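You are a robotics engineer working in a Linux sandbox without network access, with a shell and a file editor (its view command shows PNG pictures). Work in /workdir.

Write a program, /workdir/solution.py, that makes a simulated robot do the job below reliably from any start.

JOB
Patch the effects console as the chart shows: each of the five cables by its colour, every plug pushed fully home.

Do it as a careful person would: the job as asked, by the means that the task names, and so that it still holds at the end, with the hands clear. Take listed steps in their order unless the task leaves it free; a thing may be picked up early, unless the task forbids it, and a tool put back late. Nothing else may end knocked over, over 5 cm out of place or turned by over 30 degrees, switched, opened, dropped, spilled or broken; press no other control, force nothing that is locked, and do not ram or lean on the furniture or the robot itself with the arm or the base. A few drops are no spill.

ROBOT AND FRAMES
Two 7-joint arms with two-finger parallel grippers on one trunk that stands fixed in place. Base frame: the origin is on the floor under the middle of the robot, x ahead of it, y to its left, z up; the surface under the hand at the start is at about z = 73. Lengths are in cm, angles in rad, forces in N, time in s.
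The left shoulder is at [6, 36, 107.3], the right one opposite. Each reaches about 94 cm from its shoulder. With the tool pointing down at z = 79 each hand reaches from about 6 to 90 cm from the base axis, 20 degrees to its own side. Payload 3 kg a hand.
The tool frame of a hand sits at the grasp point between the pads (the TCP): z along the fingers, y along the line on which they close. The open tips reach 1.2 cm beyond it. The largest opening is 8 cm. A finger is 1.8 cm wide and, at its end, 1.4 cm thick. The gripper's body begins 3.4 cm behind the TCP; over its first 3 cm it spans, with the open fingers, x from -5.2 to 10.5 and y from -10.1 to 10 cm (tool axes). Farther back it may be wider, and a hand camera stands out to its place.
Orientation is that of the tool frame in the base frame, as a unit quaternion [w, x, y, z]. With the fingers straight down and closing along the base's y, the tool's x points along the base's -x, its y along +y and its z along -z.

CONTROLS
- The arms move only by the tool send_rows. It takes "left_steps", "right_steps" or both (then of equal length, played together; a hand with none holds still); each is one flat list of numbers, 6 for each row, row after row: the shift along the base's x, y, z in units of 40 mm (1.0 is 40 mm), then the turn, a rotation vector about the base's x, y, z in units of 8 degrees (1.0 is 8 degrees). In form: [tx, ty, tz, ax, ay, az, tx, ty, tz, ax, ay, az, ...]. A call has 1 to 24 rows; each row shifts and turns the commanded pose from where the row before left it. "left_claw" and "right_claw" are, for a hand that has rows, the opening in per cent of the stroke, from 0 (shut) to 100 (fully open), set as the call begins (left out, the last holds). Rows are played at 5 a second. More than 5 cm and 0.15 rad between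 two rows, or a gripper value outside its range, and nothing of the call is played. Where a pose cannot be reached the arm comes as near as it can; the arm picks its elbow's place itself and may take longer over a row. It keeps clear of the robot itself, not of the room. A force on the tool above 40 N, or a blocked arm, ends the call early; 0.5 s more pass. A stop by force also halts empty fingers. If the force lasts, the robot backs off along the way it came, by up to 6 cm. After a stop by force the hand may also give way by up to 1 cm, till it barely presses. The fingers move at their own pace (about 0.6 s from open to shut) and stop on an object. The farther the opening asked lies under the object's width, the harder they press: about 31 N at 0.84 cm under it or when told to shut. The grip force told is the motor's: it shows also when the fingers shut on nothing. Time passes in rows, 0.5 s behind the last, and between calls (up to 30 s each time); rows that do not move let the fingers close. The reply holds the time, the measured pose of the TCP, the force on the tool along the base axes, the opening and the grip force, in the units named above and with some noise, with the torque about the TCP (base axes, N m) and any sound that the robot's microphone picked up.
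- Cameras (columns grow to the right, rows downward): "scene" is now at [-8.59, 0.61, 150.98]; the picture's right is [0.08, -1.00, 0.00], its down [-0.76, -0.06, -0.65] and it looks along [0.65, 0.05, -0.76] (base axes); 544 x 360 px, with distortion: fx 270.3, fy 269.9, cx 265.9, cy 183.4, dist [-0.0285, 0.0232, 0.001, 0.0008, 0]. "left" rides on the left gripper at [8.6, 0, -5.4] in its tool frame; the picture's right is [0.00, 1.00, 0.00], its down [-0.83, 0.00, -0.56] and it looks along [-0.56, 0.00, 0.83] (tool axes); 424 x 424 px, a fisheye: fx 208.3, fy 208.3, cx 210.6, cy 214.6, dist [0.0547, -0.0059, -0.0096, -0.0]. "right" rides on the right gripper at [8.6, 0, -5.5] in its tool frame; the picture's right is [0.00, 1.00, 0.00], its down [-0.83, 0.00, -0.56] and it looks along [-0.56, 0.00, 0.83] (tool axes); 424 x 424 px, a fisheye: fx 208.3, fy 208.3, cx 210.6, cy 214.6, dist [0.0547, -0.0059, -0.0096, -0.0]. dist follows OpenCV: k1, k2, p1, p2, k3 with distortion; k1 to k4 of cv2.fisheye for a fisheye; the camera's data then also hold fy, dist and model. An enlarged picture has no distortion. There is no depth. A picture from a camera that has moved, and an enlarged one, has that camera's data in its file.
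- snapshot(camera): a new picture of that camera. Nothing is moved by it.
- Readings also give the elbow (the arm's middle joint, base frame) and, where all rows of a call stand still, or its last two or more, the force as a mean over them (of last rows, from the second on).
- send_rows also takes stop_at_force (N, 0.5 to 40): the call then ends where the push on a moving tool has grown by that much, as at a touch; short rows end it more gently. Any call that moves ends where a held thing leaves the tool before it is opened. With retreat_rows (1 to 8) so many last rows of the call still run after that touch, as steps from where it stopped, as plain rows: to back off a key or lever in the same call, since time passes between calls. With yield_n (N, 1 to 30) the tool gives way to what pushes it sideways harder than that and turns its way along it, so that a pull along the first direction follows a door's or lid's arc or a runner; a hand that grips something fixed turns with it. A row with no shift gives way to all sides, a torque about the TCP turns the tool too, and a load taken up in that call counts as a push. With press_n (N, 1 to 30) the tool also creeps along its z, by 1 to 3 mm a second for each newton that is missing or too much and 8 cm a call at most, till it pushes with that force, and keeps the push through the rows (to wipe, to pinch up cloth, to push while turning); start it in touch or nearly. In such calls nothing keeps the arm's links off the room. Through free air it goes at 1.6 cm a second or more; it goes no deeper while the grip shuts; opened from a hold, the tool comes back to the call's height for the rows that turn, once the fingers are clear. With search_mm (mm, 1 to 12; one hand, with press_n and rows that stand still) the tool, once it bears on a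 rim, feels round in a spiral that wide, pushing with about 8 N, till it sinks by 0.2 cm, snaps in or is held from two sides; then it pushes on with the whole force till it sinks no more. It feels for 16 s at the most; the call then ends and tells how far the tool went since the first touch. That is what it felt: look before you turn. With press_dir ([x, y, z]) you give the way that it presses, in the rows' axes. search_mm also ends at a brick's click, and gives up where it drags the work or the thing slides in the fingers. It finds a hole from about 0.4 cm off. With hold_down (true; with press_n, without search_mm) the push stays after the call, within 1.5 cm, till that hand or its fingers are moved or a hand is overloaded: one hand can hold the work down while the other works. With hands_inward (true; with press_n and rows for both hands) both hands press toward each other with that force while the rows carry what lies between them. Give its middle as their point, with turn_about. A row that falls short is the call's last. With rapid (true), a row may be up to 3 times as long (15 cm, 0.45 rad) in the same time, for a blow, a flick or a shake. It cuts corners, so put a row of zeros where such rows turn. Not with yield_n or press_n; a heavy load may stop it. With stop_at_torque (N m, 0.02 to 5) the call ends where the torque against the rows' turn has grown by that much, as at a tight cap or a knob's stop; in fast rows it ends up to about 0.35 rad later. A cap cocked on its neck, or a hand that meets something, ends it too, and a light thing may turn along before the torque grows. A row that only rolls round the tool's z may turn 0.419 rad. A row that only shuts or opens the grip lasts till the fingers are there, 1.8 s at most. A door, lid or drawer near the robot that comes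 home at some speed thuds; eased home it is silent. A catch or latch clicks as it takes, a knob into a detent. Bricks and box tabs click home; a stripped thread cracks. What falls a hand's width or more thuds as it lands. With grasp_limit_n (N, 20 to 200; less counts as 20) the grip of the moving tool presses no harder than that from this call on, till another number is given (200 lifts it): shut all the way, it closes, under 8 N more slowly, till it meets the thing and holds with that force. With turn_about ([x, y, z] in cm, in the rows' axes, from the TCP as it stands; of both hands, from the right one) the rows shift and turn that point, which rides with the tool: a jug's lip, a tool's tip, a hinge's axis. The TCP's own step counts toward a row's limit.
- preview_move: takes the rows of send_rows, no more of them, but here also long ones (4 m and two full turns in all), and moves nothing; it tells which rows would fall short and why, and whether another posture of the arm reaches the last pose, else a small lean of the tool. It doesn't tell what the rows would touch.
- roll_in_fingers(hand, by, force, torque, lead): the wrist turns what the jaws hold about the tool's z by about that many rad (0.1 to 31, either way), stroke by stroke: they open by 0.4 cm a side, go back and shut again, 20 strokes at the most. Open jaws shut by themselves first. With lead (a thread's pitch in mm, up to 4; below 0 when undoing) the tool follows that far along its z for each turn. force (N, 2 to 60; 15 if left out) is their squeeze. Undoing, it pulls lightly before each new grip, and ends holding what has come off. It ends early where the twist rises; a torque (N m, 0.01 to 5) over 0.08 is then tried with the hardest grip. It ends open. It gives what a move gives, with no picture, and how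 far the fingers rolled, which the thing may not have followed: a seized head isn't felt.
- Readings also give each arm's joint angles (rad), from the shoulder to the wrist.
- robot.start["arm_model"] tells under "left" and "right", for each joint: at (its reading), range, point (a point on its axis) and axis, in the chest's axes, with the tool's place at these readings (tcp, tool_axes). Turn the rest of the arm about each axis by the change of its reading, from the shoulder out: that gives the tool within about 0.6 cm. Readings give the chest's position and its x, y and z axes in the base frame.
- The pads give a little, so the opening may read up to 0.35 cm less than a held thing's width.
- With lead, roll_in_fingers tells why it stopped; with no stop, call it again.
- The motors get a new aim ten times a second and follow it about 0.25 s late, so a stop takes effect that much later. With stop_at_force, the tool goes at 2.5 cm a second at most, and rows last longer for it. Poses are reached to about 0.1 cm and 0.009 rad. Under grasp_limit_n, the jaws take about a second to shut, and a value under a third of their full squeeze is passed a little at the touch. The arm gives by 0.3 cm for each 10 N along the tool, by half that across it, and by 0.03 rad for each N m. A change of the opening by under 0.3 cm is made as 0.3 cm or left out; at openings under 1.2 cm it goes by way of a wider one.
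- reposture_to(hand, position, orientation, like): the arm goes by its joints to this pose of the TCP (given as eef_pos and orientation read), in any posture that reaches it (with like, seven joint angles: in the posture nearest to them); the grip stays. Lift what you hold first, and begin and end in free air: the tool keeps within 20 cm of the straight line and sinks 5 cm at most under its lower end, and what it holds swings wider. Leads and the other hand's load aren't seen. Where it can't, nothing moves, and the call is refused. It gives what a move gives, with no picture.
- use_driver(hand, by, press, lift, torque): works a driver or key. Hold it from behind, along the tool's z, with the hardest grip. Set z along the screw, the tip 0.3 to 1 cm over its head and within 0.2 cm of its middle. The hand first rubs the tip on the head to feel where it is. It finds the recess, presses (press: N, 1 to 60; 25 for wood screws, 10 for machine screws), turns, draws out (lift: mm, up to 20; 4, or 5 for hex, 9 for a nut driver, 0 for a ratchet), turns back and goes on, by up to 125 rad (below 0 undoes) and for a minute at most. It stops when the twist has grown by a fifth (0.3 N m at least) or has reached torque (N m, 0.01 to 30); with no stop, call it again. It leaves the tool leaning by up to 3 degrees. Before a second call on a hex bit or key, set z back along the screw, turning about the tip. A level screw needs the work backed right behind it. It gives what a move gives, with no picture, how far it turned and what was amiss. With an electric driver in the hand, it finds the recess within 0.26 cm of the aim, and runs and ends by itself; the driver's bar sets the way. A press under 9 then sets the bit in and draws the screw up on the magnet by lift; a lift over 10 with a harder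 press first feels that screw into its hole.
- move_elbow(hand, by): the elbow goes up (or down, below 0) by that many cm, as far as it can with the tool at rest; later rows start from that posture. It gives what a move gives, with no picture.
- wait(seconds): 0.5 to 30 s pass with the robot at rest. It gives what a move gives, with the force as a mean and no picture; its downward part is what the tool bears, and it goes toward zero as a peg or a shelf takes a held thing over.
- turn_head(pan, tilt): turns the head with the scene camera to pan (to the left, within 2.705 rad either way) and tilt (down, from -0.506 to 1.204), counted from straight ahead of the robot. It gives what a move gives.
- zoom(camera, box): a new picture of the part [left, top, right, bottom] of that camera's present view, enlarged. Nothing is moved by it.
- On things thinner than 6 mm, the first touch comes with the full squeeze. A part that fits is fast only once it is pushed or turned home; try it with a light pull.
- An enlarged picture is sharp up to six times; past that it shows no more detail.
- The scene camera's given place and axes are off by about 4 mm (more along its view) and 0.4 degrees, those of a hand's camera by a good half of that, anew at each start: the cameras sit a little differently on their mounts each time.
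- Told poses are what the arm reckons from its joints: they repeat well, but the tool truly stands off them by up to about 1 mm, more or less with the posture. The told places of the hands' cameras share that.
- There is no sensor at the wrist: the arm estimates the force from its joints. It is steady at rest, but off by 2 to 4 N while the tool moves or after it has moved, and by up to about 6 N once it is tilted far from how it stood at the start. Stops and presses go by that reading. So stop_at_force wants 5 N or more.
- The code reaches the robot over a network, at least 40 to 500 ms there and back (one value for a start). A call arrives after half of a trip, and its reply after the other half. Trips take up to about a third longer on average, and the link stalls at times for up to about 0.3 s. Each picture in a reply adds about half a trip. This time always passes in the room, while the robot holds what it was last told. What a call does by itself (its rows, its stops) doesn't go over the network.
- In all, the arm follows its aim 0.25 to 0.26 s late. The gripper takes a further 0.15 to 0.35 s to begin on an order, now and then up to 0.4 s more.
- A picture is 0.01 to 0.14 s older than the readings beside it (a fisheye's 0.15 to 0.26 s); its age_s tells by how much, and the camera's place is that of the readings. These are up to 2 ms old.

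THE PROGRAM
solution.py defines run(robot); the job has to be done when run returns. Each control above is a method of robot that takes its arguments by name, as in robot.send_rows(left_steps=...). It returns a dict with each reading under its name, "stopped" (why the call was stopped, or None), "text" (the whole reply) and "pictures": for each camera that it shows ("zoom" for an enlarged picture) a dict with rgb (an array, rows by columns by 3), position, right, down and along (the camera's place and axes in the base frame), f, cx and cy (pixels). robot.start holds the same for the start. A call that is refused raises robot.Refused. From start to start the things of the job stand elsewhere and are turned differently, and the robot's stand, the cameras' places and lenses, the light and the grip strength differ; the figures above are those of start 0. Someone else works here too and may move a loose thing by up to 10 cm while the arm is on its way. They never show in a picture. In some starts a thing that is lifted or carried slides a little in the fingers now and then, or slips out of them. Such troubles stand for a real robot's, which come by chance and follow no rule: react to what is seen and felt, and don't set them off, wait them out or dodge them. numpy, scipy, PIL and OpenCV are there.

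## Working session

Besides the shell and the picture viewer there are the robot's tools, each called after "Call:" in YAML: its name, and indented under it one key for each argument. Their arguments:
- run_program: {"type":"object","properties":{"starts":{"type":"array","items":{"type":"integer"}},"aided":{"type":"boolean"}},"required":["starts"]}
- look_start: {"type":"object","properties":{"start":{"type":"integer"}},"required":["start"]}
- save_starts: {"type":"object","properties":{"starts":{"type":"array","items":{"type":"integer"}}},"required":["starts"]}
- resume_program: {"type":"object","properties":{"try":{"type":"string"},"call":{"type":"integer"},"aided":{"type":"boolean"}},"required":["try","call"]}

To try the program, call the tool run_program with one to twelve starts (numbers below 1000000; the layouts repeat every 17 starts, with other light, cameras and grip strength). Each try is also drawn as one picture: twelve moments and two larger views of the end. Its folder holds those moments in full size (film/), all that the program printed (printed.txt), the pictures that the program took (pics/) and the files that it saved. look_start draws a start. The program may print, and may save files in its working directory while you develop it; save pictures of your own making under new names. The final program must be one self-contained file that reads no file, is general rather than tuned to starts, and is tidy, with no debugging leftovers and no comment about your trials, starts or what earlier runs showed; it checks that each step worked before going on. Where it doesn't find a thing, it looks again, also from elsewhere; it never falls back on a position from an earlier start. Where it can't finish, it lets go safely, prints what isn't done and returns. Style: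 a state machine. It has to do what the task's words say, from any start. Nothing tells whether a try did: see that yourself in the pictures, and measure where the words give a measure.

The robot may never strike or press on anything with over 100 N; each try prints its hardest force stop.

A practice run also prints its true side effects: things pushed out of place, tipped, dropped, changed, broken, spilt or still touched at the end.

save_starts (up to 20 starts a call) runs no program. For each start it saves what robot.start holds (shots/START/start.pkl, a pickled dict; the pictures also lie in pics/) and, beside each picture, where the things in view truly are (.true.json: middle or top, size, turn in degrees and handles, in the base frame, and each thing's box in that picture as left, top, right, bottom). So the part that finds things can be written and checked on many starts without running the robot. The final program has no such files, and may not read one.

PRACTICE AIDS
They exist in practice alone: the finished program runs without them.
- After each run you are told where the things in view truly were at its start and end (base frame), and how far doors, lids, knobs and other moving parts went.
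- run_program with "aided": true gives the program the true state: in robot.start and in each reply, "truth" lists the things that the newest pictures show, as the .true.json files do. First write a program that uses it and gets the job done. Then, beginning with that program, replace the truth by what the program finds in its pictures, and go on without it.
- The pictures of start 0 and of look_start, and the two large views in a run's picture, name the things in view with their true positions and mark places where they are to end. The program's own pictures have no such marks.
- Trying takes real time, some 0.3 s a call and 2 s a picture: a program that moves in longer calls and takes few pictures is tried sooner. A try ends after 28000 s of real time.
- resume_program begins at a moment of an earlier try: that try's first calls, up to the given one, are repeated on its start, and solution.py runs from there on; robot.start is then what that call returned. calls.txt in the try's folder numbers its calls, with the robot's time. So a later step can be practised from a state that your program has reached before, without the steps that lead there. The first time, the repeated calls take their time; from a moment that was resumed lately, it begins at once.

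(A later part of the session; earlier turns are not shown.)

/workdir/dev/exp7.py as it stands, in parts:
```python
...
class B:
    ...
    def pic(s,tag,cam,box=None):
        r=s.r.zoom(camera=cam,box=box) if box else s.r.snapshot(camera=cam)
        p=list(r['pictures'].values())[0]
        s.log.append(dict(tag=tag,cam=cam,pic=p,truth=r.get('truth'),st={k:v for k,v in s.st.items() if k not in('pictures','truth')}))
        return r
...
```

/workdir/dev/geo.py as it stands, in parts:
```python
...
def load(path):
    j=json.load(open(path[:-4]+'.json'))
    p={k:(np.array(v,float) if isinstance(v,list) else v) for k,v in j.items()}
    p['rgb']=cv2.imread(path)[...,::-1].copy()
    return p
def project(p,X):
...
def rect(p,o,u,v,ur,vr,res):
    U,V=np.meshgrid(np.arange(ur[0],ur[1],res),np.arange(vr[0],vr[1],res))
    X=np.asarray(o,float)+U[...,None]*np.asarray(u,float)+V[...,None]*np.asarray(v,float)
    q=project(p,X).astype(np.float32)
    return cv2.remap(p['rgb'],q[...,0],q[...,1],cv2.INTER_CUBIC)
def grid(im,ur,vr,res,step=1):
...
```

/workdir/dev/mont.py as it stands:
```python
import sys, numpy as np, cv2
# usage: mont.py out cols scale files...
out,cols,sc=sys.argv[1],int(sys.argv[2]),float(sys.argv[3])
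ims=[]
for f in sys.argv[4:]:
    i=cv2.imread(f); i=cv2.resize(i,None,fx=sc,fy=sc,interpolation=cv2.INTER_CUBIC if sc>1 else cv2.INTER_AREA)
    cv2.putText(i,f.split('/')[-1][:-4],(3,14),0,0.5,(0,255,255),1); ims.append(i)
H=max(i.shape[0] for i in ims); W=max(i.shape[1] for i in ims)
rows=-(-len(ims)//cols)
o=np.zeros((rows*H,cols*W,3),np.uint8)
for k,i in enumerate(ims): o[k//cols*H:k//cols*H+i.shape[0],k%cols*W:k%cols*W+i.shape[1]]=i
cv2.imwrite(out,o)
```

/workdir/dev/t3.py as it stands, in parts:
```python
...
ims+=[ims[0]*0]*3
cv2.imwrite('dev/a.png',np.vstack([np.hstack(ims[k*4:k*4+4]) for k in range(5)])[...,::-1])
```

```bash
cd /workdir; for s in 0 2 4 7 9 13 14; do echo == $s; awk '/^9 A/{exit} {print}' runs/008_start$s/printed.txt | cut -c1-620; done; head -3 runs/008_start16/printed.txt | cut -c1-200
```

```text
== 0
grip 0.9099999999999966 1.24 30.6
   left 22.3 [71.6, 13.72, 81.58] [-0.1, -0.7, -0.2] 1.01 stopped in row 17 (left hand): the force on the tool passed its limit  None
hold [-0.12 -0.19 -0.02] [-10.5, 4.5, 24.8] 
9 C [-1.83,0.05,0.04|3,2,-1] [-1.56,0.02,0.04|3,2,-2] [-1.43,0.05,0.05|7,2,-0] [-1.15,0.01,0.06|9,2,-0] [-0.97,0.03,0.04|8,-0,-0] [-0.90,0.01,0.05|8,1,0] [-0.81,0.02,0.04|9,1,0] [-0.74,0.05,0.06|12,0,1] [-0.71,0.05,0.06|13,0,1] [-0.64,0.05,0.04|15,1,2] [-0.60,0.05,0.03|18,1,3] [-0.57,0.05,0.04|20,2,2] [-0.56,0.05,0.03|21,2,2] [-0.50,0.06,0.04|24,2,3] [-0.20,0.05,0.01|19,2,1] [-0.17,0.05,0.01|20,1,-0] [-0.01,0.06,0.03|18,-0,-2] [0.19,0.05,0.02|17,1,-0]*snap
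   right 71.7 [64.59, -11.11, 78.34] [-15.5, -2.1, 2.7] 1.24 stopped in row 2 (left hand): the force on the tool passed its limit a None
   right 74.5 [63.29, -11.28, 78.83] [0.9, 0.7, 1.3] 0.0 stopped in row 2 (right hand): the held thing left the tool; the comma None
    truth [array([-1.6,  0.1,  0. ])] out [0.20,0.05,0.02|17,1,-0] 0.2:-11 0.2:-2 0.2:3 0.2:12 0.1:18 -0.1:21 -0.3:22 -0.5:23 -0.8:23 -1.6:25 -2.4:-16 -2.4:14 -3.7:1 hold [0.6, 0.2, -0.2] [-0.17  0.21 -0.01]
   right 82.9 [67.21, -11.25, 78.98] [-2.3, 0.9, 0.5] 0.0 stopped in row 5 (right hand): it sank and bears again, or is held fro None
== 2
grip 0.8100000000000023 1.25 35.7
hold [-0.09 -0.08 -0.07] [-9.3, 7.3, 24.9] 
9 C [-1.87,0.08,0.03|2,2,-0] [-1.62,0.09,0.04|4,2,-1] [-1.40,0.10,0.04|5,1,0] [-1.08,0.10,0.04|4,1,-1] [-0.97,0.07,0.04|6,1,0] [-0.90,0.08,0.02|8,1,1] [-0.90,0.08,0.04|9,1,-0] [-0.83,0.11,0.03|12,1,2] [-0.79,0.11,0.05|13,0,1] [-0.70,0.11,0.05|15,0,2] [-0.68,0.11,0.05|17,0,2] [-0.49,0.10,0.04|14,0,2] [-0.36,0.09,0.04|14,-0,2] [-0.24,0.10,0.04|15,-0,2] [-0.14,0.11,0.04|15,-1,0] [0.01,0.09,0.04|15,-1,1]*snap
    truth [array([-1.5, -0. ,  0. ])] out [0.01,0.09,0.04|15,-1,0] 0.0:-8 0.0:1 0.0:7 0.0:13 -0.1:21 -0.3:20 -0.5:21 -0.8:21 -1.7:24 -2.6:27 -3.5:25 hold [-9.1, 4.2, 25.2] [-0.14  0.25 -0.05]
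   right 67.5 [60.51, -25.15, 78.39] [-1.5, 0.5, -1.3] 1.2 stopped in row 5 (right hand): it sank and bears again, or is held fro None
   right 74.4 [60.98, -24.84, 79.27] [0.3, 0.0, -0.4] 0.0 stopped in row 5 (right hand): the held thing left the tool; the comma None
== 4
grip 0.8100000000000023 1.24 39.8
hold [-0.02 -0.12  0.03] [-8.7, 3.9, 25.1] 
9 C [-1.75,0.04,0.02|1,-2,-1] [-1.60,0.04,0.02|4,-2,1] [-1.45,0.01,0.03|9,-1,1] [-1.26,0.03,0.02|7,-1,2] [-1.03,0.01,0.02|7,-1,1] [-0.92,0.01,0.02|6,-1,0] [-0.88,0.01,0.03|10,-0,1] [-0.80,0.01,0.03|12,0,2] [-0.76,0.01,0.02|16,1,3] [-0.74,0.01,0.02|17,1,3] [-0.70,0.01,0.04|20,2,2] [-0.66,0.02,0.01|22,2,3] [-0.61,0.03,-0.01|24,1,3] [-0.58,-0.00,-0.02|26,1,3] [-0.55,-0.00,-0.04|29,2,4] [-0.34,0.01,-0.03|24,1,2] [-0.19,-0.00,-0.02|24,0,2] [-0.07,0.03,-0.03|24,1,2] [0.02,0.04,-0.03|24,0,2] [0.25,0.01,0.00|20,0,-1]*snap
   right 70.4 [69.01, -11.33, 78.18] [-7.0, 1.6, 0.3] 1.22 stopped in row 2 (left hand): the force on the tool passed its limit a None
    truth [array([-1.4,  0.1,  0. ])] out [0.25,0.01,0.00|19,0,-1] 0.3:-10 0.3:-4 0.3:4 0.2:8 0.2:18 0.2:23 -0.2:20 -0.3:23 -0.6:20 -1.4:-7 -1.7:15 -2.6:18 -3.6:18 hold [-1.0, -1.0, -0.3] [0.03 0.17 0.03]
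   right 83.5 [66.94, -11.06, 78.35] [0.4, -0.1, 1.0] 1.22 stopped in row 5 (right hand): it sank and bears again, or is held fro None
   right 91.5 [66.98, -11.07, 78.38] [-0.8, 0.1, -2.0] 1.22 stopped in row 5 (right hand): it sank and bears again, or is held fro None
   right 104.0 [67.1, -11.06, 78.4] [-0.3, 1.2, -1.6] 1.22 stopped in row 5 (right hand): it sank and bears again, or is held fro None
   right 113.2 [68.3, -11.24, 79.13] [-0.8, 1.1, -0.5] 0.0 stopped in row 5 (right hand): the held thing left the tool; the comma None
== 7
grip 0.7399999999999949 1.25 36.8
hold [-0.01 -0.09 -0.09] [-8.3, 4.7, 24.9] 
9 C [-1.93,0.09,-0.04|1,-1,-0] [-1.64,0.10,-0.04|1,-2,-3] [-1.45,0.07,-0.06|7,1,-1] [-1.18,0.08,-0.08|7,-1,-1] [-1.13,0.08,-0.07|8,0,1] [-1.05,0.08,-0.09|10,-0,1] [-0.91,0.08,-0.05|10,1,-0] [-0.90,0.08,-0.05|13,1,2] [-0.69,0.07,-0.04|12,2,1] [-0.69,0.07,-0.04|16,3,3] [-0.68,0.07,-0.03|18,3,2] [-0.53,0.07,-0.04|17,1,2] [-0.52,0.07,-0.04|22,2,3] [-0.38,0.08,0.00|20,1,3] [-0.17,0.09,0.00|17,0,2] [-0.09,0.09,0.00|16,1,2] [0.06,0.07,0.02|15,0,1] [0.22,0.07,0.00|15,-2,-1]*snap
    truth [array([-1.5,  0. ,  0. ])] out [0.24,0.07,0.00|15,-2,-1] 0.2:-7 0.2:2 0.2:8 0.1:12 -0.2:14 -0.3:14 -0.6:10 -1.3:23 -2.3:24 -3.1:24 hold [-9.0, 3.1, 24.8] [ 0.03  0.14 -0.09]
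   right 73.2 [67.84, -16.52, 77.43] [-1.6, 0.6, -0.1] 1.25 stopped in row 5 (right hand): it sank and bears again, or is held fro None
   right 82.5 [69.12, -16.53, 78.07] [-0.4, -0.6, 1.6] 1.25 stopped in row 5 (right hand): it sank and bears again, or is held fro None
   right 92.5 [70.01, -16.56, 78.1] [-5.1, -2.1, 0.2] 1.25 stopped in row 5 (right hand): it sank and bears again, or is held fro snap
== 9
grip 0.7099999999999937 1.28 35.0
   left 19.1 [72.15, 8.07, 81.64] [-0.3, -2.0, -0.4] 0.0 stopped in row 18 (left hand): the force on the tool passed its limit  None
hold [ 0.   -0.15  0.03] [-11.6, 4.7, 25.8] 
9 C [-1.94,0.00,-0.07|1,-1,2] [-1.73,0.01,-0.09|4,0,1] [-1.53,0.03,-0.10|8,0,3] [-1.44,0.01,-0.10|8,0,3] [-1.32,0.01,-0.07|9,1,2] [-1.31,-0.00,-0.07|13,1,5] [-1.08,0.01,-0.03|10,0,2] [-1.03,0.00,-0.03|11,1,2] [-1.03,0.00,-0.03|13,1,2] [-0.84,0.01,0.01|13,0,2] [-0.77,-0.01,0.01|14,1,2] [-0.77,0.00,0.01|16,-1,2] [-0.49,0.01,0.01|14,0,2] [-0.41,-0.01,0.03|13,-0,0] [-0.27,0.03,0.01|12,-0,0] [-0.21,0.00,0.01|14,0,2] [-0.04,0.02,0.00|13,-0,1]*snap
   right 58.3 [65.44, -17.16, 78.01] [-8.8, -0.5, 2.2] 1.28 stopped in row 2 (left hand): the force on the tool passed its limit a None
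    truth [array([-1.6, -0. ,  0. ])] out [-0.02,0.02,0.00|12,-0,1] -0.0:-5 -0.0:4 -0.0:9 -0.1:15 -0.3:19 -0.5:21 -0.7:22 -1.6:24 -2.5:28 -3.3:-9 hold [0.4, -2.2, 0.3] [-0.18  0.48  0.21]
   right 67.7 [65.91, -17.19, 78.04] [0.6, -0.5, 0.3] 1.28 stopped in row 5 (right hand): it sank and bears again, or is held fro None
   right 81.0 [66.12, -17.18, 77.97] [0.2, -0.1, -0.1] 1.26 stopped in row 5 (right hand): it sank and bears again, or is held fro None
   right 89.3 [66.82, -17.12, 78.02] [-0.1, -1.4, -0.3] 1.26 stopped in row 5 (right hand): it sank and bears again, or is held fro None
   right 117.3 [69.71, -17.36, 77.99] [3.4, 1.0, -1.1] 1.21 stopped in row 5 (right hand): it sank and bears again, or is held fro None
== 13
grip 0.8299999999999983 1.25 35.2
hold [ 0.06 -0.05  0.  ] [-11.1, 4.2, 24.7] 
9 C [-1.94,0.01,0.06|3,1,1] [-1.67,0.00,0.02|4,1,-0] [-1.36,-0.01,0.04|5,1,-1] [-1.12,0.01,0.04|6,1,1] [-1.11,0.01,0.05|7,0,-0] [-1.00,-0.00,0.04|7,1,-0] [-0.88,-0.02,0.04|10,2,1] [-0.79,0.00,0.05|11,3,1] [-0.78,0.00,0.05|13,2,1] [-0.64,-0.00,0.04|12,1,0] [-0.53,-0.02,0.08|12,1,1] [-0.44,-0.01,0.05|10,2,2] [-0.32,0.02,0.05|10,1,2] [-0.30,0.02,0.05|13,0,3] [-0.14,-0.02,0.05|14,0,2] [-0.03,-0.02,0.06|14,-0,1]*snap
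   right 55.4 [66.47, -9.57, 78.16] [-10.2, -2.5, 4.2] 1.22 stopped in row 2 (left hand): the force on the tool passed its limit a None
    truth [array([-1.6,  0. ,  0. ])] out [-0.02,-0.02,0.06|14,-1,1] -0.0:-5 -0.0:1 -0.0:10 -0.1:15 -0.1:20 -0.3:21 -0.5:24 -0.8:22 -1.6:26 -2.3:-10 -2.4:19 -3.5:14 hold [0.3, -0.3, -0.8] [0.11 0.07 0.02]
   right 65.9 [65.31, -9.27, 78.18] [-0.7, -2.2, 0.8] 1.25 stopped in row 5 (right hand): it sank and bears again, or is held fro None
   right 74.3 [65.38, -9.26, 78.21] [-0.7, -1.8, -0.4] 1.22 stopped in row 5 (right hand): it sank and bears again, or is held fro None
   right 82.7 [65.62, -9.26, 78.16] [-2.3, -2.3, 2.5] 1.22 stopped in row 5 (right hand): it sank and bears again, or is held fro None
   right 90.8 [65.84, -9.25, 78.18] [-0.8, -2.1, 1.1] 1.22 stopped in row 5 (right hand): it sank and bears again, or is held fro None
   right 98.8 [66.06, -9.25, 78.2] [-2.0, -2.3, 0.5] 1.22 stopped in row 5 (right hand): it sank and bears again, or is held fro None
== 14
grip 0.7800000000000011 1.25 34.9
hold [ 0.05 -0.03  0.04] [-7.9, 4.4, 23.9] 
9 C [-1.80,0.01,-0.02|-0,1,1] [-1.56,-0.00,-0.03|3,0,0] [-1.43,0.00,-0.04|6,0,1] [-1.12,-0.01,-0.07|6,1,1] [-1.07,-0.02,-0.08|8,1,2] [-0.98,-0.01,-0.06|9,-1,1] [-0.89,-0.04,-0.07|8,1,1] [-0.89,-0.05,-0.07|11,1,2] [-0.86,-0.04,-0.07|13,-1,2] [-0.68,-0.03,-0.06|15,0,2] [-0.69,-0.02,-0.06|18,0,3] [-0.55,-0.01,-0.06|16,1,4] [-0.54,-0.01,-0.05|20,1,3] [-0.49,-0.01,-0.05|21,0,4] [-0.32,0.00,-0.04|20,-1,3] [-0.15,-0.01,-0.03|18,-0,0] [0.08,-0.01,-0.03|16,-1,-1] [0.08,-0.01,-0.03|20,-0,2] [0.22,-0.01,-0.03|18,-1,0] [0.39,-0.01,-0.01|17,1,0]*snap
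   right 62.9 [69.8, -16.32, 78.13] [-15.0, -2.5, 6.2] 1.25 stopped in row 2 (left hand): the force on the tool passed its limit a None
    truth [array([-1.6, -0. ,  0. ])] out [0.39,-0.02,-0.01|17,1,0] 0.4:-9 0.4:0 0.4:5 0.3:14 0.3:20 0.1:20 -0.1:22 -0.3:23 -0.6:22 -0.8:23 -1.8:25 -2.4:-15 -2.4:15 -3.2:18 hold [-0.5, 0.1, 0.3] [0.07 0.15 0.02]
   right 73.9 [68.96, -16.19, 78.21] [0.9, -1.8, -0.9] 1.25 stopped in row 5 (right hand): it sank and bears again, or is held fro None
   right 82.4 [69.13, -16.2, 78.19] [1.5, -2.4, -1.0] 1.25 stopped in row 5 (right hand): it sank and bears again, or is held fro None
   right 94.3 [69.71, -16.13, 78.21] [-0.7, -1.5, -0.3] 1.25 stopped in row 5 (right hand): it sank and bears again, or is held fro None
   right 102.4 [69.91, -16.14, 78.18] [-1.2, -1.2, -0.3] 1.25 stopped in row 5 (right hand): it sank and bears again, or is held fro None
   right 110.6 [70.17, -16.16, 78.2] [4.3, -1.0, -2.8] 1.25 stopped in row 5 (right hand): it sank and bears again, or is held fro None
grip 0.7199999999999989 1.25 33.8
   right 13.4 [55.99, -9.24, 80.54] [0.6, -0.9, 0.9] 0.0 stopped in row 6 (right hand): the held thing left the tool; the comma None
hold [-0.05 -0.03  0.03] [-11.0, 4.8, 24.5] 
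```

```bash
cd /workdir; python - <<'E'
import pickle,numpy as np,cv2
ims=[]
for s,j in ((0,0),(2,2),(7,3),(9,4),(13,0),(14,6)):
    L=pickle.load(open(f'runs/007_start{s}/log.pkl','rb'))
    E=[e for e in L if e['tag']=='surveyR']
    e=E[j]; i=e['pic']['rgb'][...,::-1].copy(); cv2.putText(i,f"{s} {j}",(3,14),0,0.5,(0,255,255),1); ims.append(cv2.resize(i,(544,358)))
    print(e['pic']['rgb'].shape,e['pic']['f'],list(e['pic'].keys()))
cv2.imwrite('dev/a.png',np.vstack([np.hstack(ims[i:i+3]) for i in range(0,len(ims),3)]))
E
python dev/mont.py dev/b.png 5 0.62 shots/*/pics/000_scene.png
```

```text
(358, 544, 3) 898.0 ['position', 'right', 'down', 'along', 'f', 'cx', 'cy', 'age_s', 'rgb']
(358, 544, 3) 897.7 ['position', 'right', 'down', 'along', 'f', 'cx', 'cy', 'age_s', 'rgb']
(358, 544, 3) 902.2 ['position', 'right', 'down', 'along', 'f', 'cx', 'cy', 'age_s', 'rgb']
(358, 544, 3) 901.0 ['position', 'right', 'down', 'along', 'f', 'cx', 'cy', 'age_s', 'rgb']
(358, 544, 3) 890.9 ['position', 'right', 'down', 'along', 'f', 'cx', 'cy', 'age_s', 'rgb']
(358, 544, 3) 896.3 ['position', 'right', 'down', 'along', 'f', 'cx', 'cy', 'age_s', 'rgb']
```

View /workdir/dev/a.png

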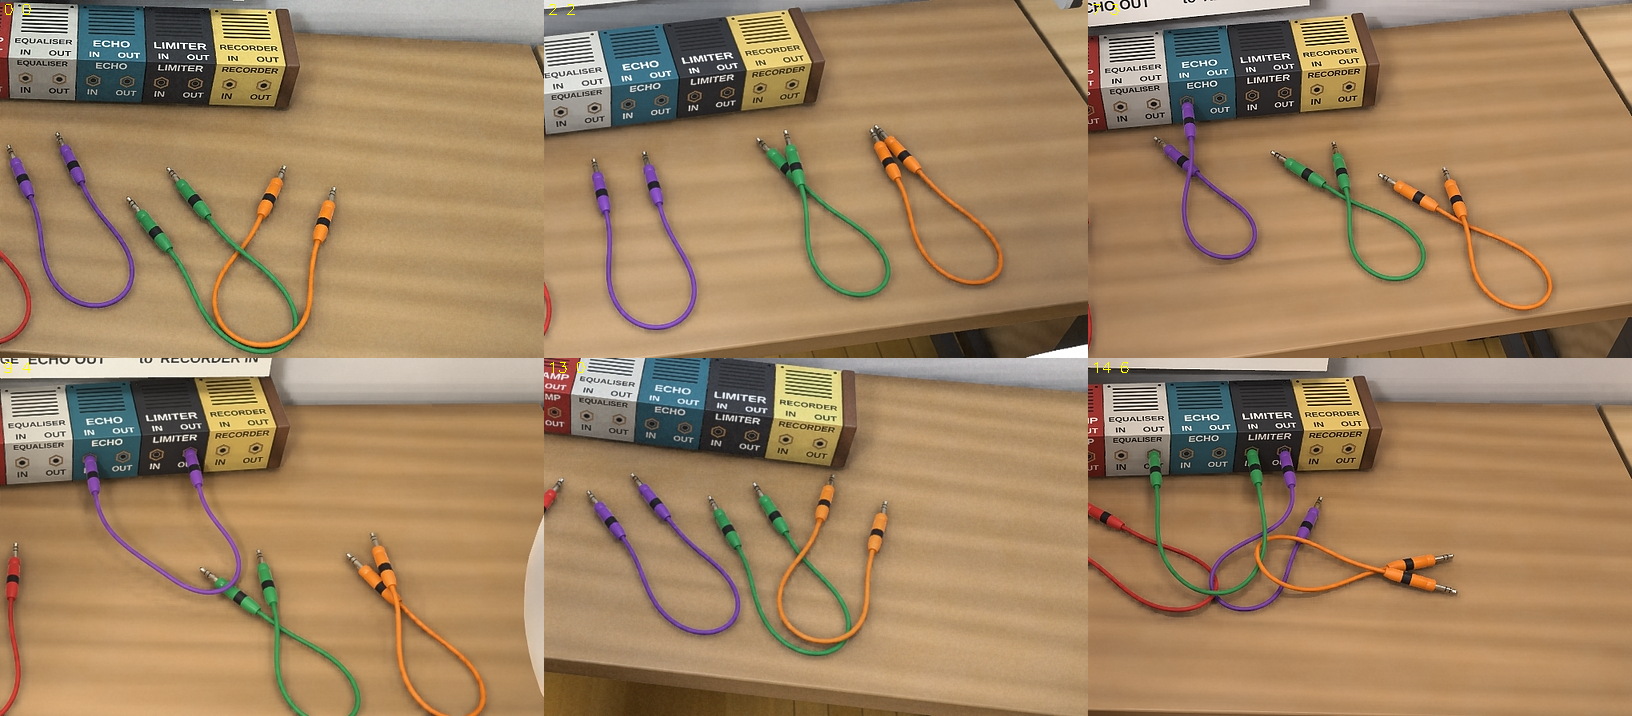

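View /workdir/dev/b.png

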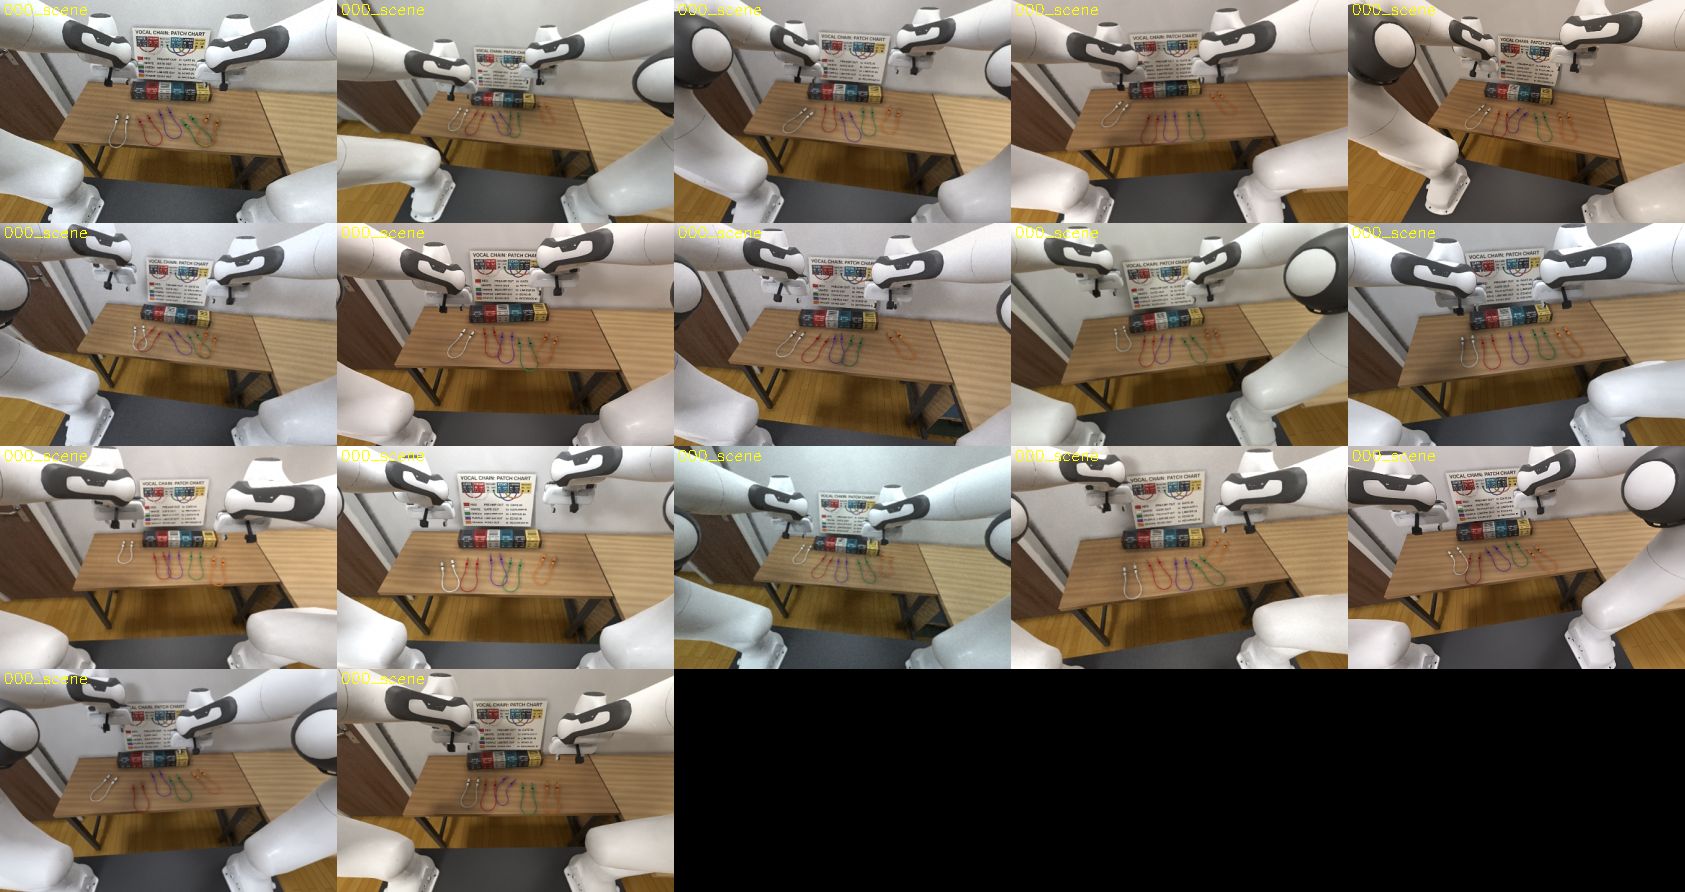

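```bash
cd /workdir; df -h . | tail -1; python - <<'E'
import pickle,numpy as np,cv2,glob
strips=[]
for run in ['007_start0','007_start2','007_start7','007_start9','007_start13','007_start14']:
    L=pickle.load(open(f'runs/{run}/log.pkl','rb'))
    row=[]
    for k,e in enumerate(L):
        if e['tag']=='grip' and e['st'][e['cam']+'_width']>1.1:
            f=L[k+1]
            a=e['pic']['rgb'];b=f['pic']['rgb']
            c=205
            im=np.hstack([a[:,c-62:c+62],b[:,c-62:c+62],np.zeros((424,10,3),np.uint8)])[...,::-1]
            im=cv2.resize(im,None,fx=.6,fy=.6,interpolation=cv2.INTER_AREA)
            cv2.putText(im,f"{run[9:]} {k}",(3,14),0,0.45,(0,255,255),1)
            row.append(im)
    while len(row)<12: row.append(row[0]*0)
    strips.append(np.hstack(row[:12]))
cv2.imwrite('dev/a.png',np.vstack(strips))
E
```

```text
/dev/vda        252G  2.4G   79G   3% /
```

View /workdir/dev/a.png

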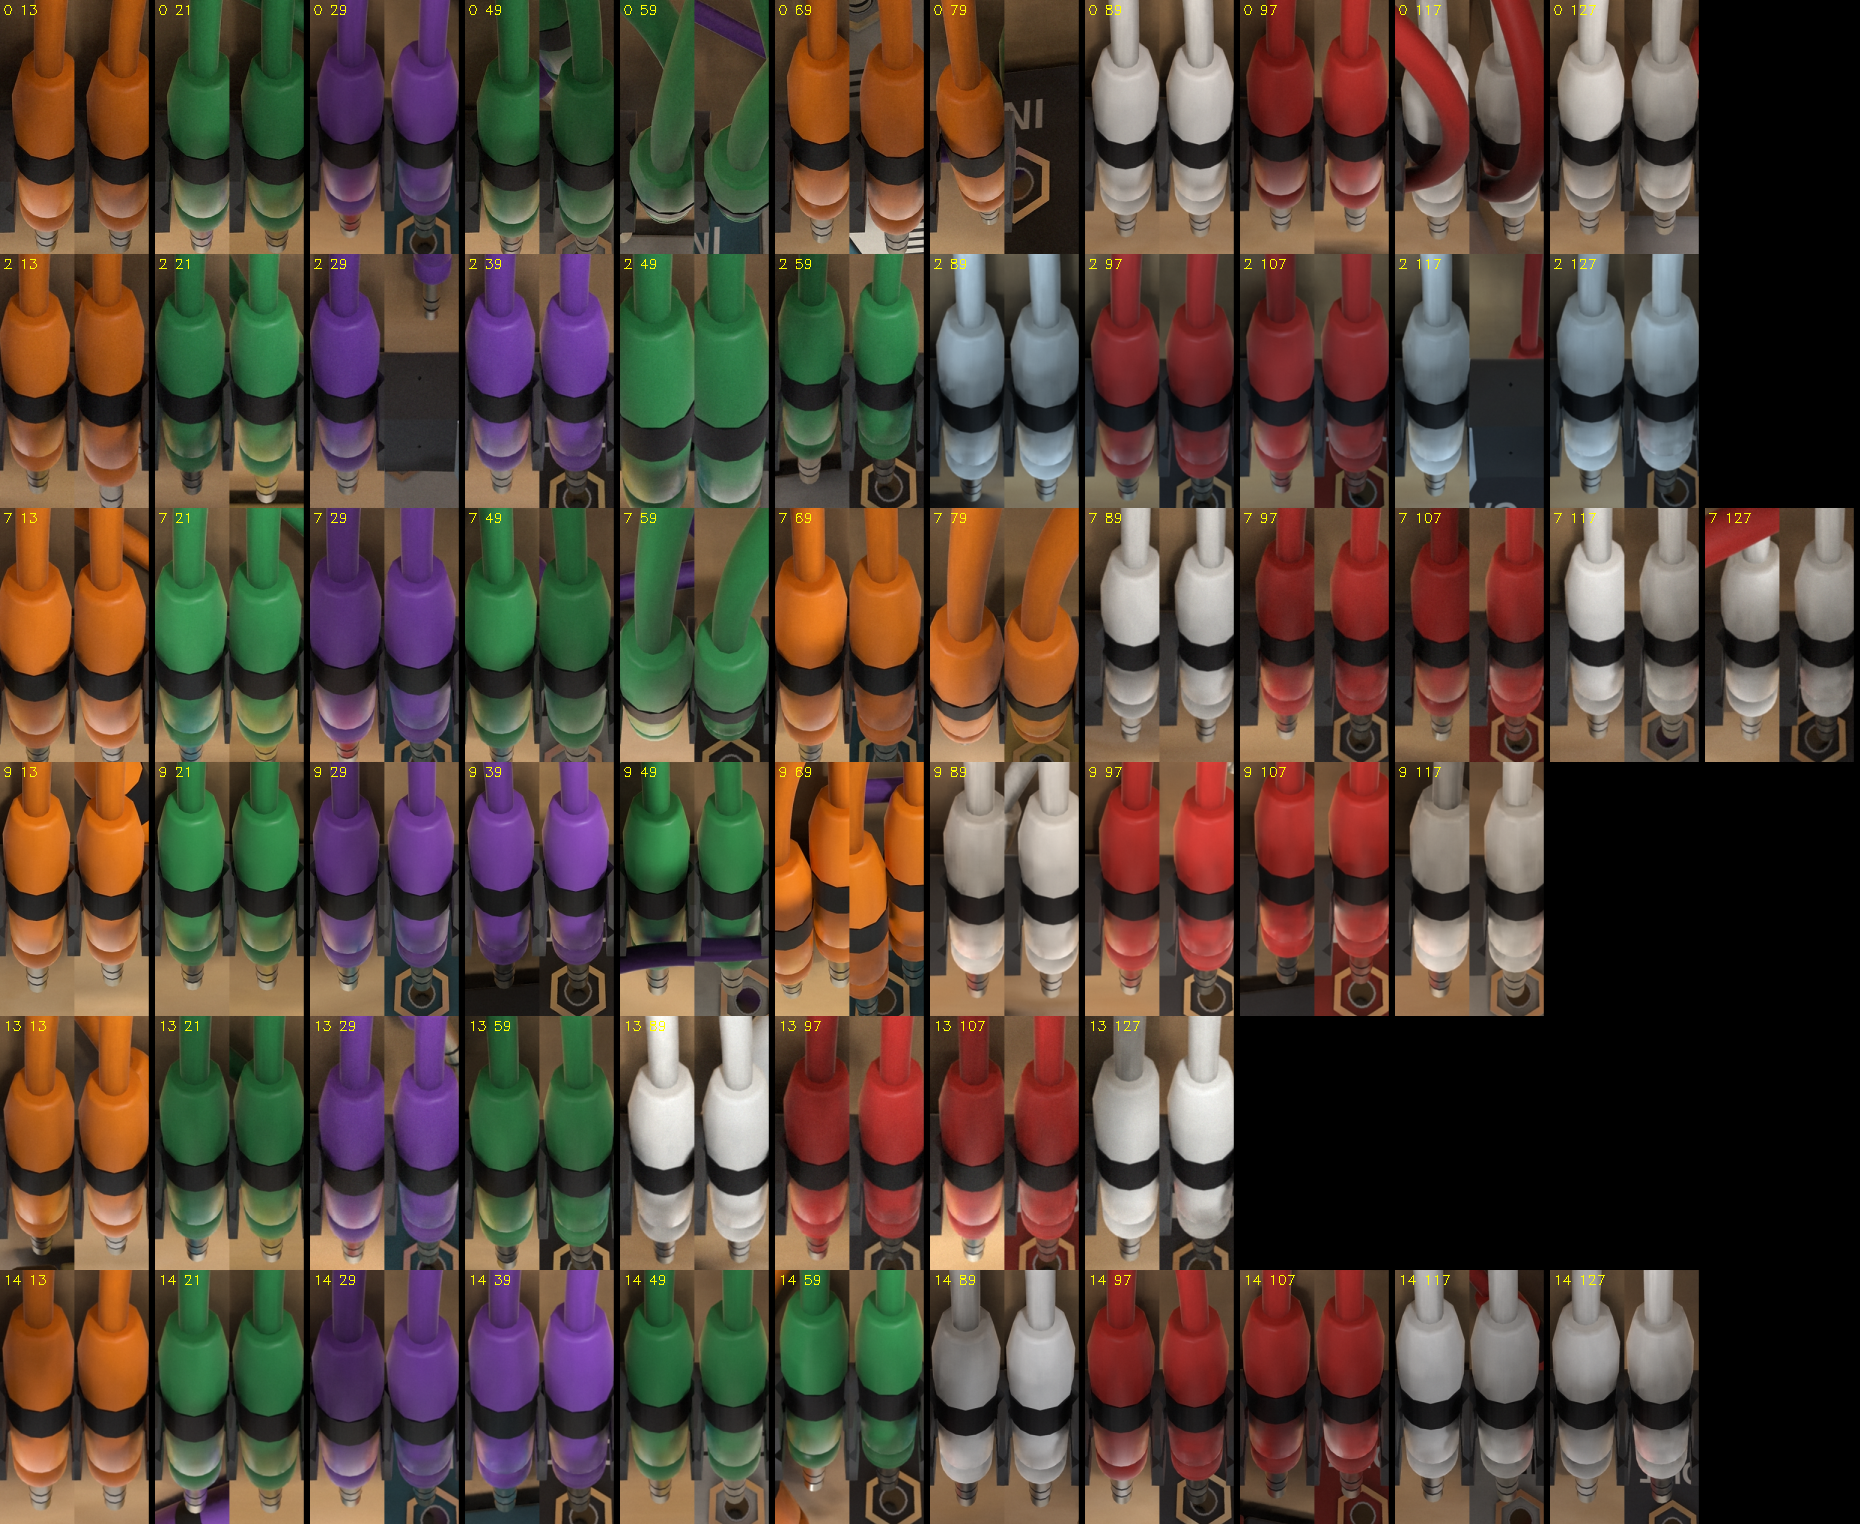

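```bash
cd /workdir; python - <<'E'
import pickle,numpy as np,cv2,glob
ims=[]
for run in ['007_start0','007_start2','007_start13']:
    L=pickle.load(open(f'runs/{run}/log.pkl','rb'))
    ims.append(np.hstack([cv2.resize(e['pic']['rgb'][...,::-1],(760,500),interpolation=cv2.INTER_CUBIC) for e in L if e['tag'] in('chart','console')]))
cv2.imwrite('dev/a.png',np.vstack(ims[:2]))
E
```

```text
(no output)
```

View /workdir/dev/a.png

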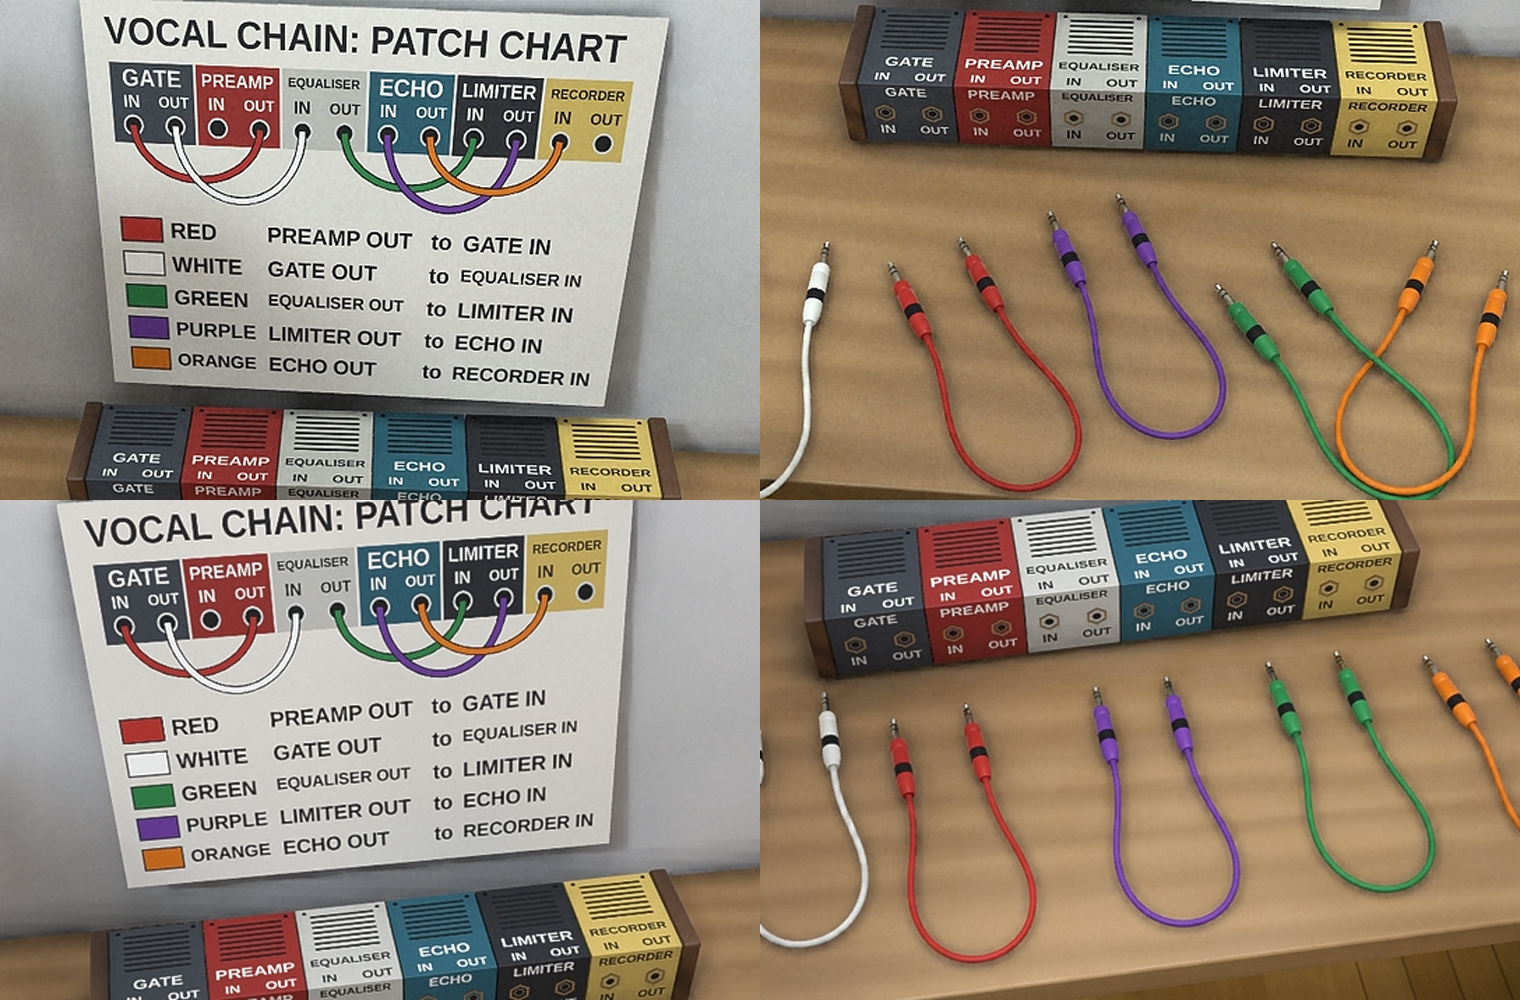

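```bash
cd /workdir; cat > dev/t4.py <<'E'
import sys; sys.path.insert(0,'dev')
from geo import *
import pickle,glob,collections
def smp(pic,X):
    q=project(pic,X).astype(np.float32).reshape(-1,1,2)
    h,w=pic['rgb'].shape[:2]
    ok=((q[:,0,0]>3)&(q[:,0,0]<w-3)&(q[:,0,1]>3)&(q[:,0,1]<h-3)).all()
    return cv2.remap(pic['rgb'],q[...,0],q[...,1],cv2.INTER_LINEAR)[:,0].astype(float),ok
for run in sorted(glob.glob('runs/007*')):
    L=pickle.load(open(run+'/log.pkl','rb'))
    acc=collections.defaultdict(list)
    for e in L:
        if e['tag']!='hover': continue
        for t in e['truth']:
            if 'plug' not in t['name'] or t['centre'][2]!=73.7: continue
            c=np.array(t['centre']);y=np.radians(t['yaw']+90);a=np.array([np.cos(y),np.sin(y),0]);b=np.array([-a[1],a[0],0])
            if np.linalg.norm((c-e['pic']['position'])[:2])>7: continue
            s,ok=smp(e['pic'],[c+a*x+b*v+[0,0,.5] for x in(-.3,0,.3,.6,.9,-2.7) for v in(-.2,0,.2)])
            bg,ok2=smp(e['pic'],[c+a*x+b*v-[0,0,.7] for x in np.arange(-4,4,.5) for v in(-3,-2,2,3)])
            if ok and ok2:
                bg=np.median(bg,0); v=np.log(np.median(s,0)+8)-np.log(bg+8)
                acc[e['cam'][0]+t['name'][:3]].append([v[0]-v[1],v[2]-v[1],v.mean(),*bg])
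    print(run[5:],' '.join(f"{k}{np.round(np.median(v,0)[:3],2)}" for k,v in sorted(acc.items())), {k[0]:np.median(v,0)[3:] for k,v in acc.items()})
E
python dev/t4.py
```

```text
007_start0 lpur[ 0.29  1.1  -0.19] lred[ 0.96  0.19 -0.45] lwhi[-0.2   0.27  0.58] rgre[-0.96 -0.19 -0.33] rora[ 0.39 -0.75 -0.18] rpur[ 0.35  0.94 -0.13] {'r': array([62.  , 51.75, 39.75]), 'l': array([139.5, 109.5,  79. ])}
007_start13 lpur[ 0.27  1.03 -0.14] lred[ 0.88  0.2  -0.41] lwhi[-0.2   0.28  0.54] rgre[-0.99 -0.21 -0.29] rora[ 0.37 -0.76 -0.17] rpur[ 0.28  0.97 -0.25] {'r': array([79.5, 62. , 49. ]), 'l': array([170.5, 136.5,  97. ])}
007_start14 lred[ 0.92  0.23 -0.4 ] lwhi[-0.2   0.27  0.57] rgre[-1.04 -0.23 -0.37] rora[ 0.37 -0.7  -0.22] rpur[ 0.24  0.97 -0.14] {'r': array([108.  ,  84.75,  64.5 ]), 'l': array([118. ,  92.5,  71.5])}
007_start2 lred[ 0.93  0.19 -0.4 ] lwhi[-0.2   0.25  0.51] rgre[-1.04 -0.23 -0.37] rora[ 0.36 -0.7  -0.15] rpur[ 0.28  1.07 -0.15] {'r': array([122.  ,  96.25,  73.  ]), 'l': array([118. , 110.5,  94. ])}
007_start7 lred[ 0.85  0.19 -0.38] lwhi[-0.21  0.27  0.55] rgre[-0.93 -0.19 -0.33] rora[ 0.38 -0.77 -0.14] rpur[ 0.23  1.   -0.16] rred[ 0.62  0.14 -0.26] {'r': array([99.5, 77. , 55. ]), 'l': array([115.,  89.,  65.])}
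007_start9 lred[ 0.87  0.17 -0.39] lwhi[-0.2   0.26  0.56] rgre[-1.02 -0.2  -0.34] rora[ 0.38 -0.78 -0.24] rpur[ 0.28  1.06 -0.16] {'r': array([113.,  88.,  62.]), 'l': array([128.75,  97.75,  70.  ])}
```

```bash
cd /workdir; cat > dev/t5.py <<'E'
import sys; sys.path.insert(0,'dev')
from geo import *
import pickle,glob
out=[]
for run in ['006_start0','006_start13']:
    L=pickle.load(open(f'runs/{run}/log.pkl','rb'))
    n=0
    for e in L:
        if e['tag']!='hoverz': continue
        p=e['pic']
        T=[t for t in e['truth'] if 'plug' in t['name'] and t['centre'][2]==73.7]
        if not T: continue
        t=min(T,key=lambda t:np.linalg.norm(project(p,t['centre'])-212))
        c=np.array(t['centre']);y=np.radians(t['yaw']+90);a=np.array([np.cos(y),np.sin(y),0]);b=np.array([-a[1],a[0],0])
        print(p['f'],np.round([(p['position']-c)@a,(p['position']-c)@b,(p['position']-c)[2]],1))
        out.append(grid(rect(p,c,a,b,(-5.5,5.5),(-1.2,1.2),.012),(-5.5,5.5),(-1.2,1.2),.012,1)); n+=1
        if n==2: break
L=pickle.load(open('runs/007_start9/log.pkl','rb'))
a=cv2.resize(L[29]['pic']['rgb'],(800,800),interpolation=cv2.INTER_CUBIC)
o=np.vstack(out); o=np.hstack([o[:800],a])
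cv2.imwrite('dev/a.png',o[...,::-1])
E
python dev/t5.py
```

```text
357.5 [-8.7  0.1 12.4]
357.5 [-8.7 -0.  12.2]
357.5 [-8.6 -0.1 12.3]
357.5 [-8.7 -0.2 12.2]
```

View /workdir/dev/a.png

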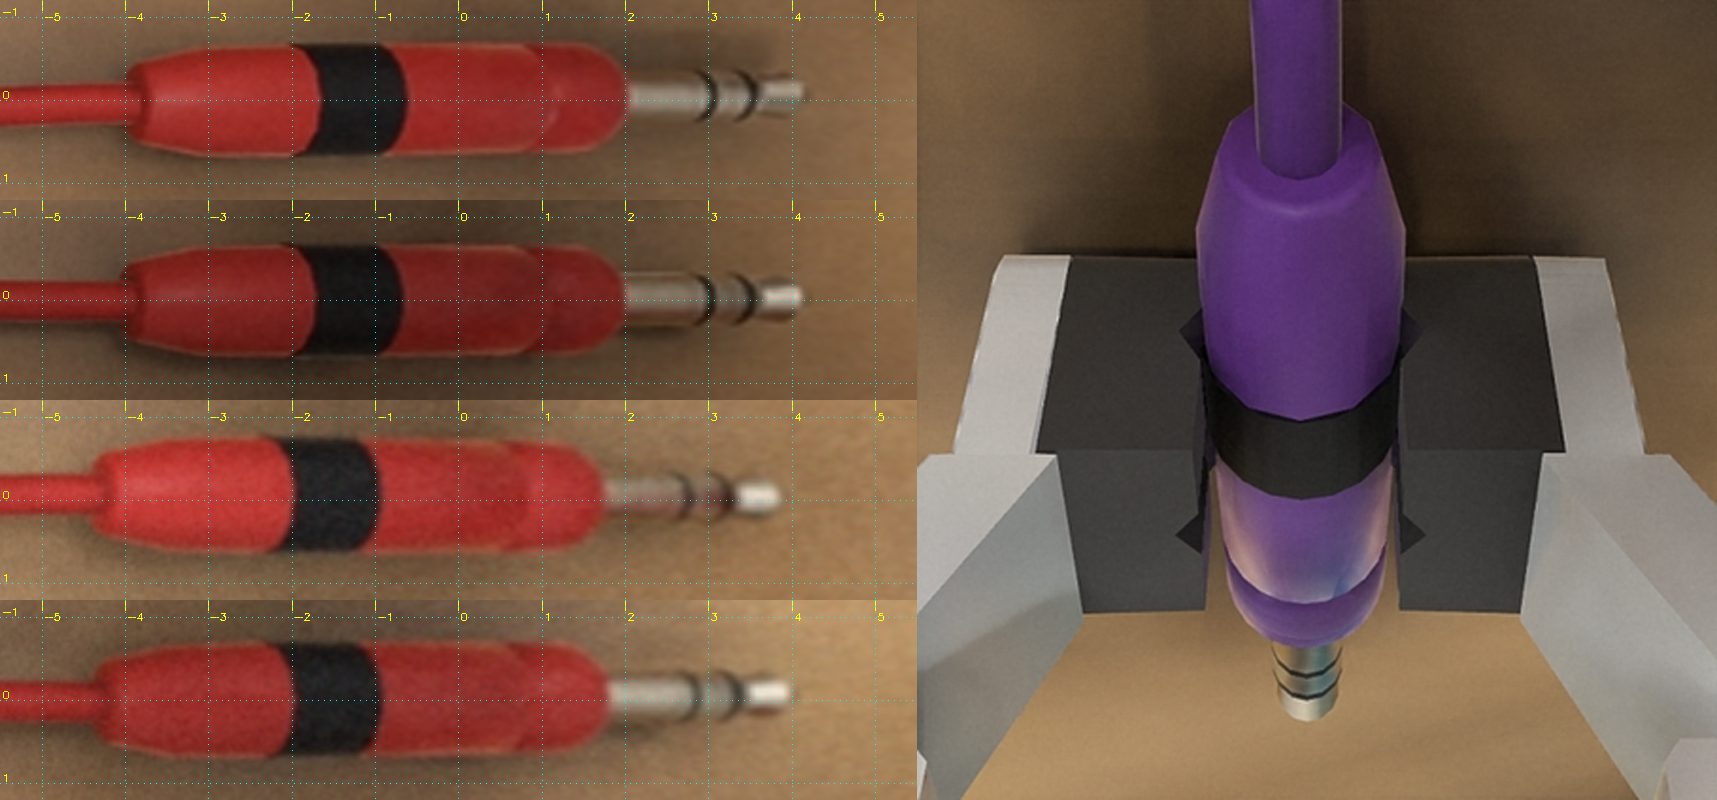

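```bash
cd /workdir; cat > dev/t6.py <<'E'
import sys; sys.path.insert(0,'dev')
from geo import *
import pickle,glob
out=[]
for run in ['007_start0','007_start2','007_start9']:
    L=pickle.load(open(f'runs/{run}/log.pkl','rb'))
    m=[e for e in L if e['tag']=='move'][0]; cy=m['cy'];face=m['face']
    n=np.array([np.cos(cy),np.sin(cy),0]); u=np.array([np.sin(cy),-np.cos(cy),0])
    for k in [2,3,6,31]:
        e=L[k]
        out.append(rect(e['pic'],face,u,[0,0,-1],(-27,27),(-3.6,4.2),.032)[::2][:,:]); 
        out[-1]=cv2.resize(rect(e['pic'],face,u,[0,0,-1],(-27,27),(-2,2),.032),None,fx=1,fy=1)
cv2.imwrite('dev/a.png',np.vstack(out)[...,::-1])
E
python dev/t6.py
```

```text
(no output)
```

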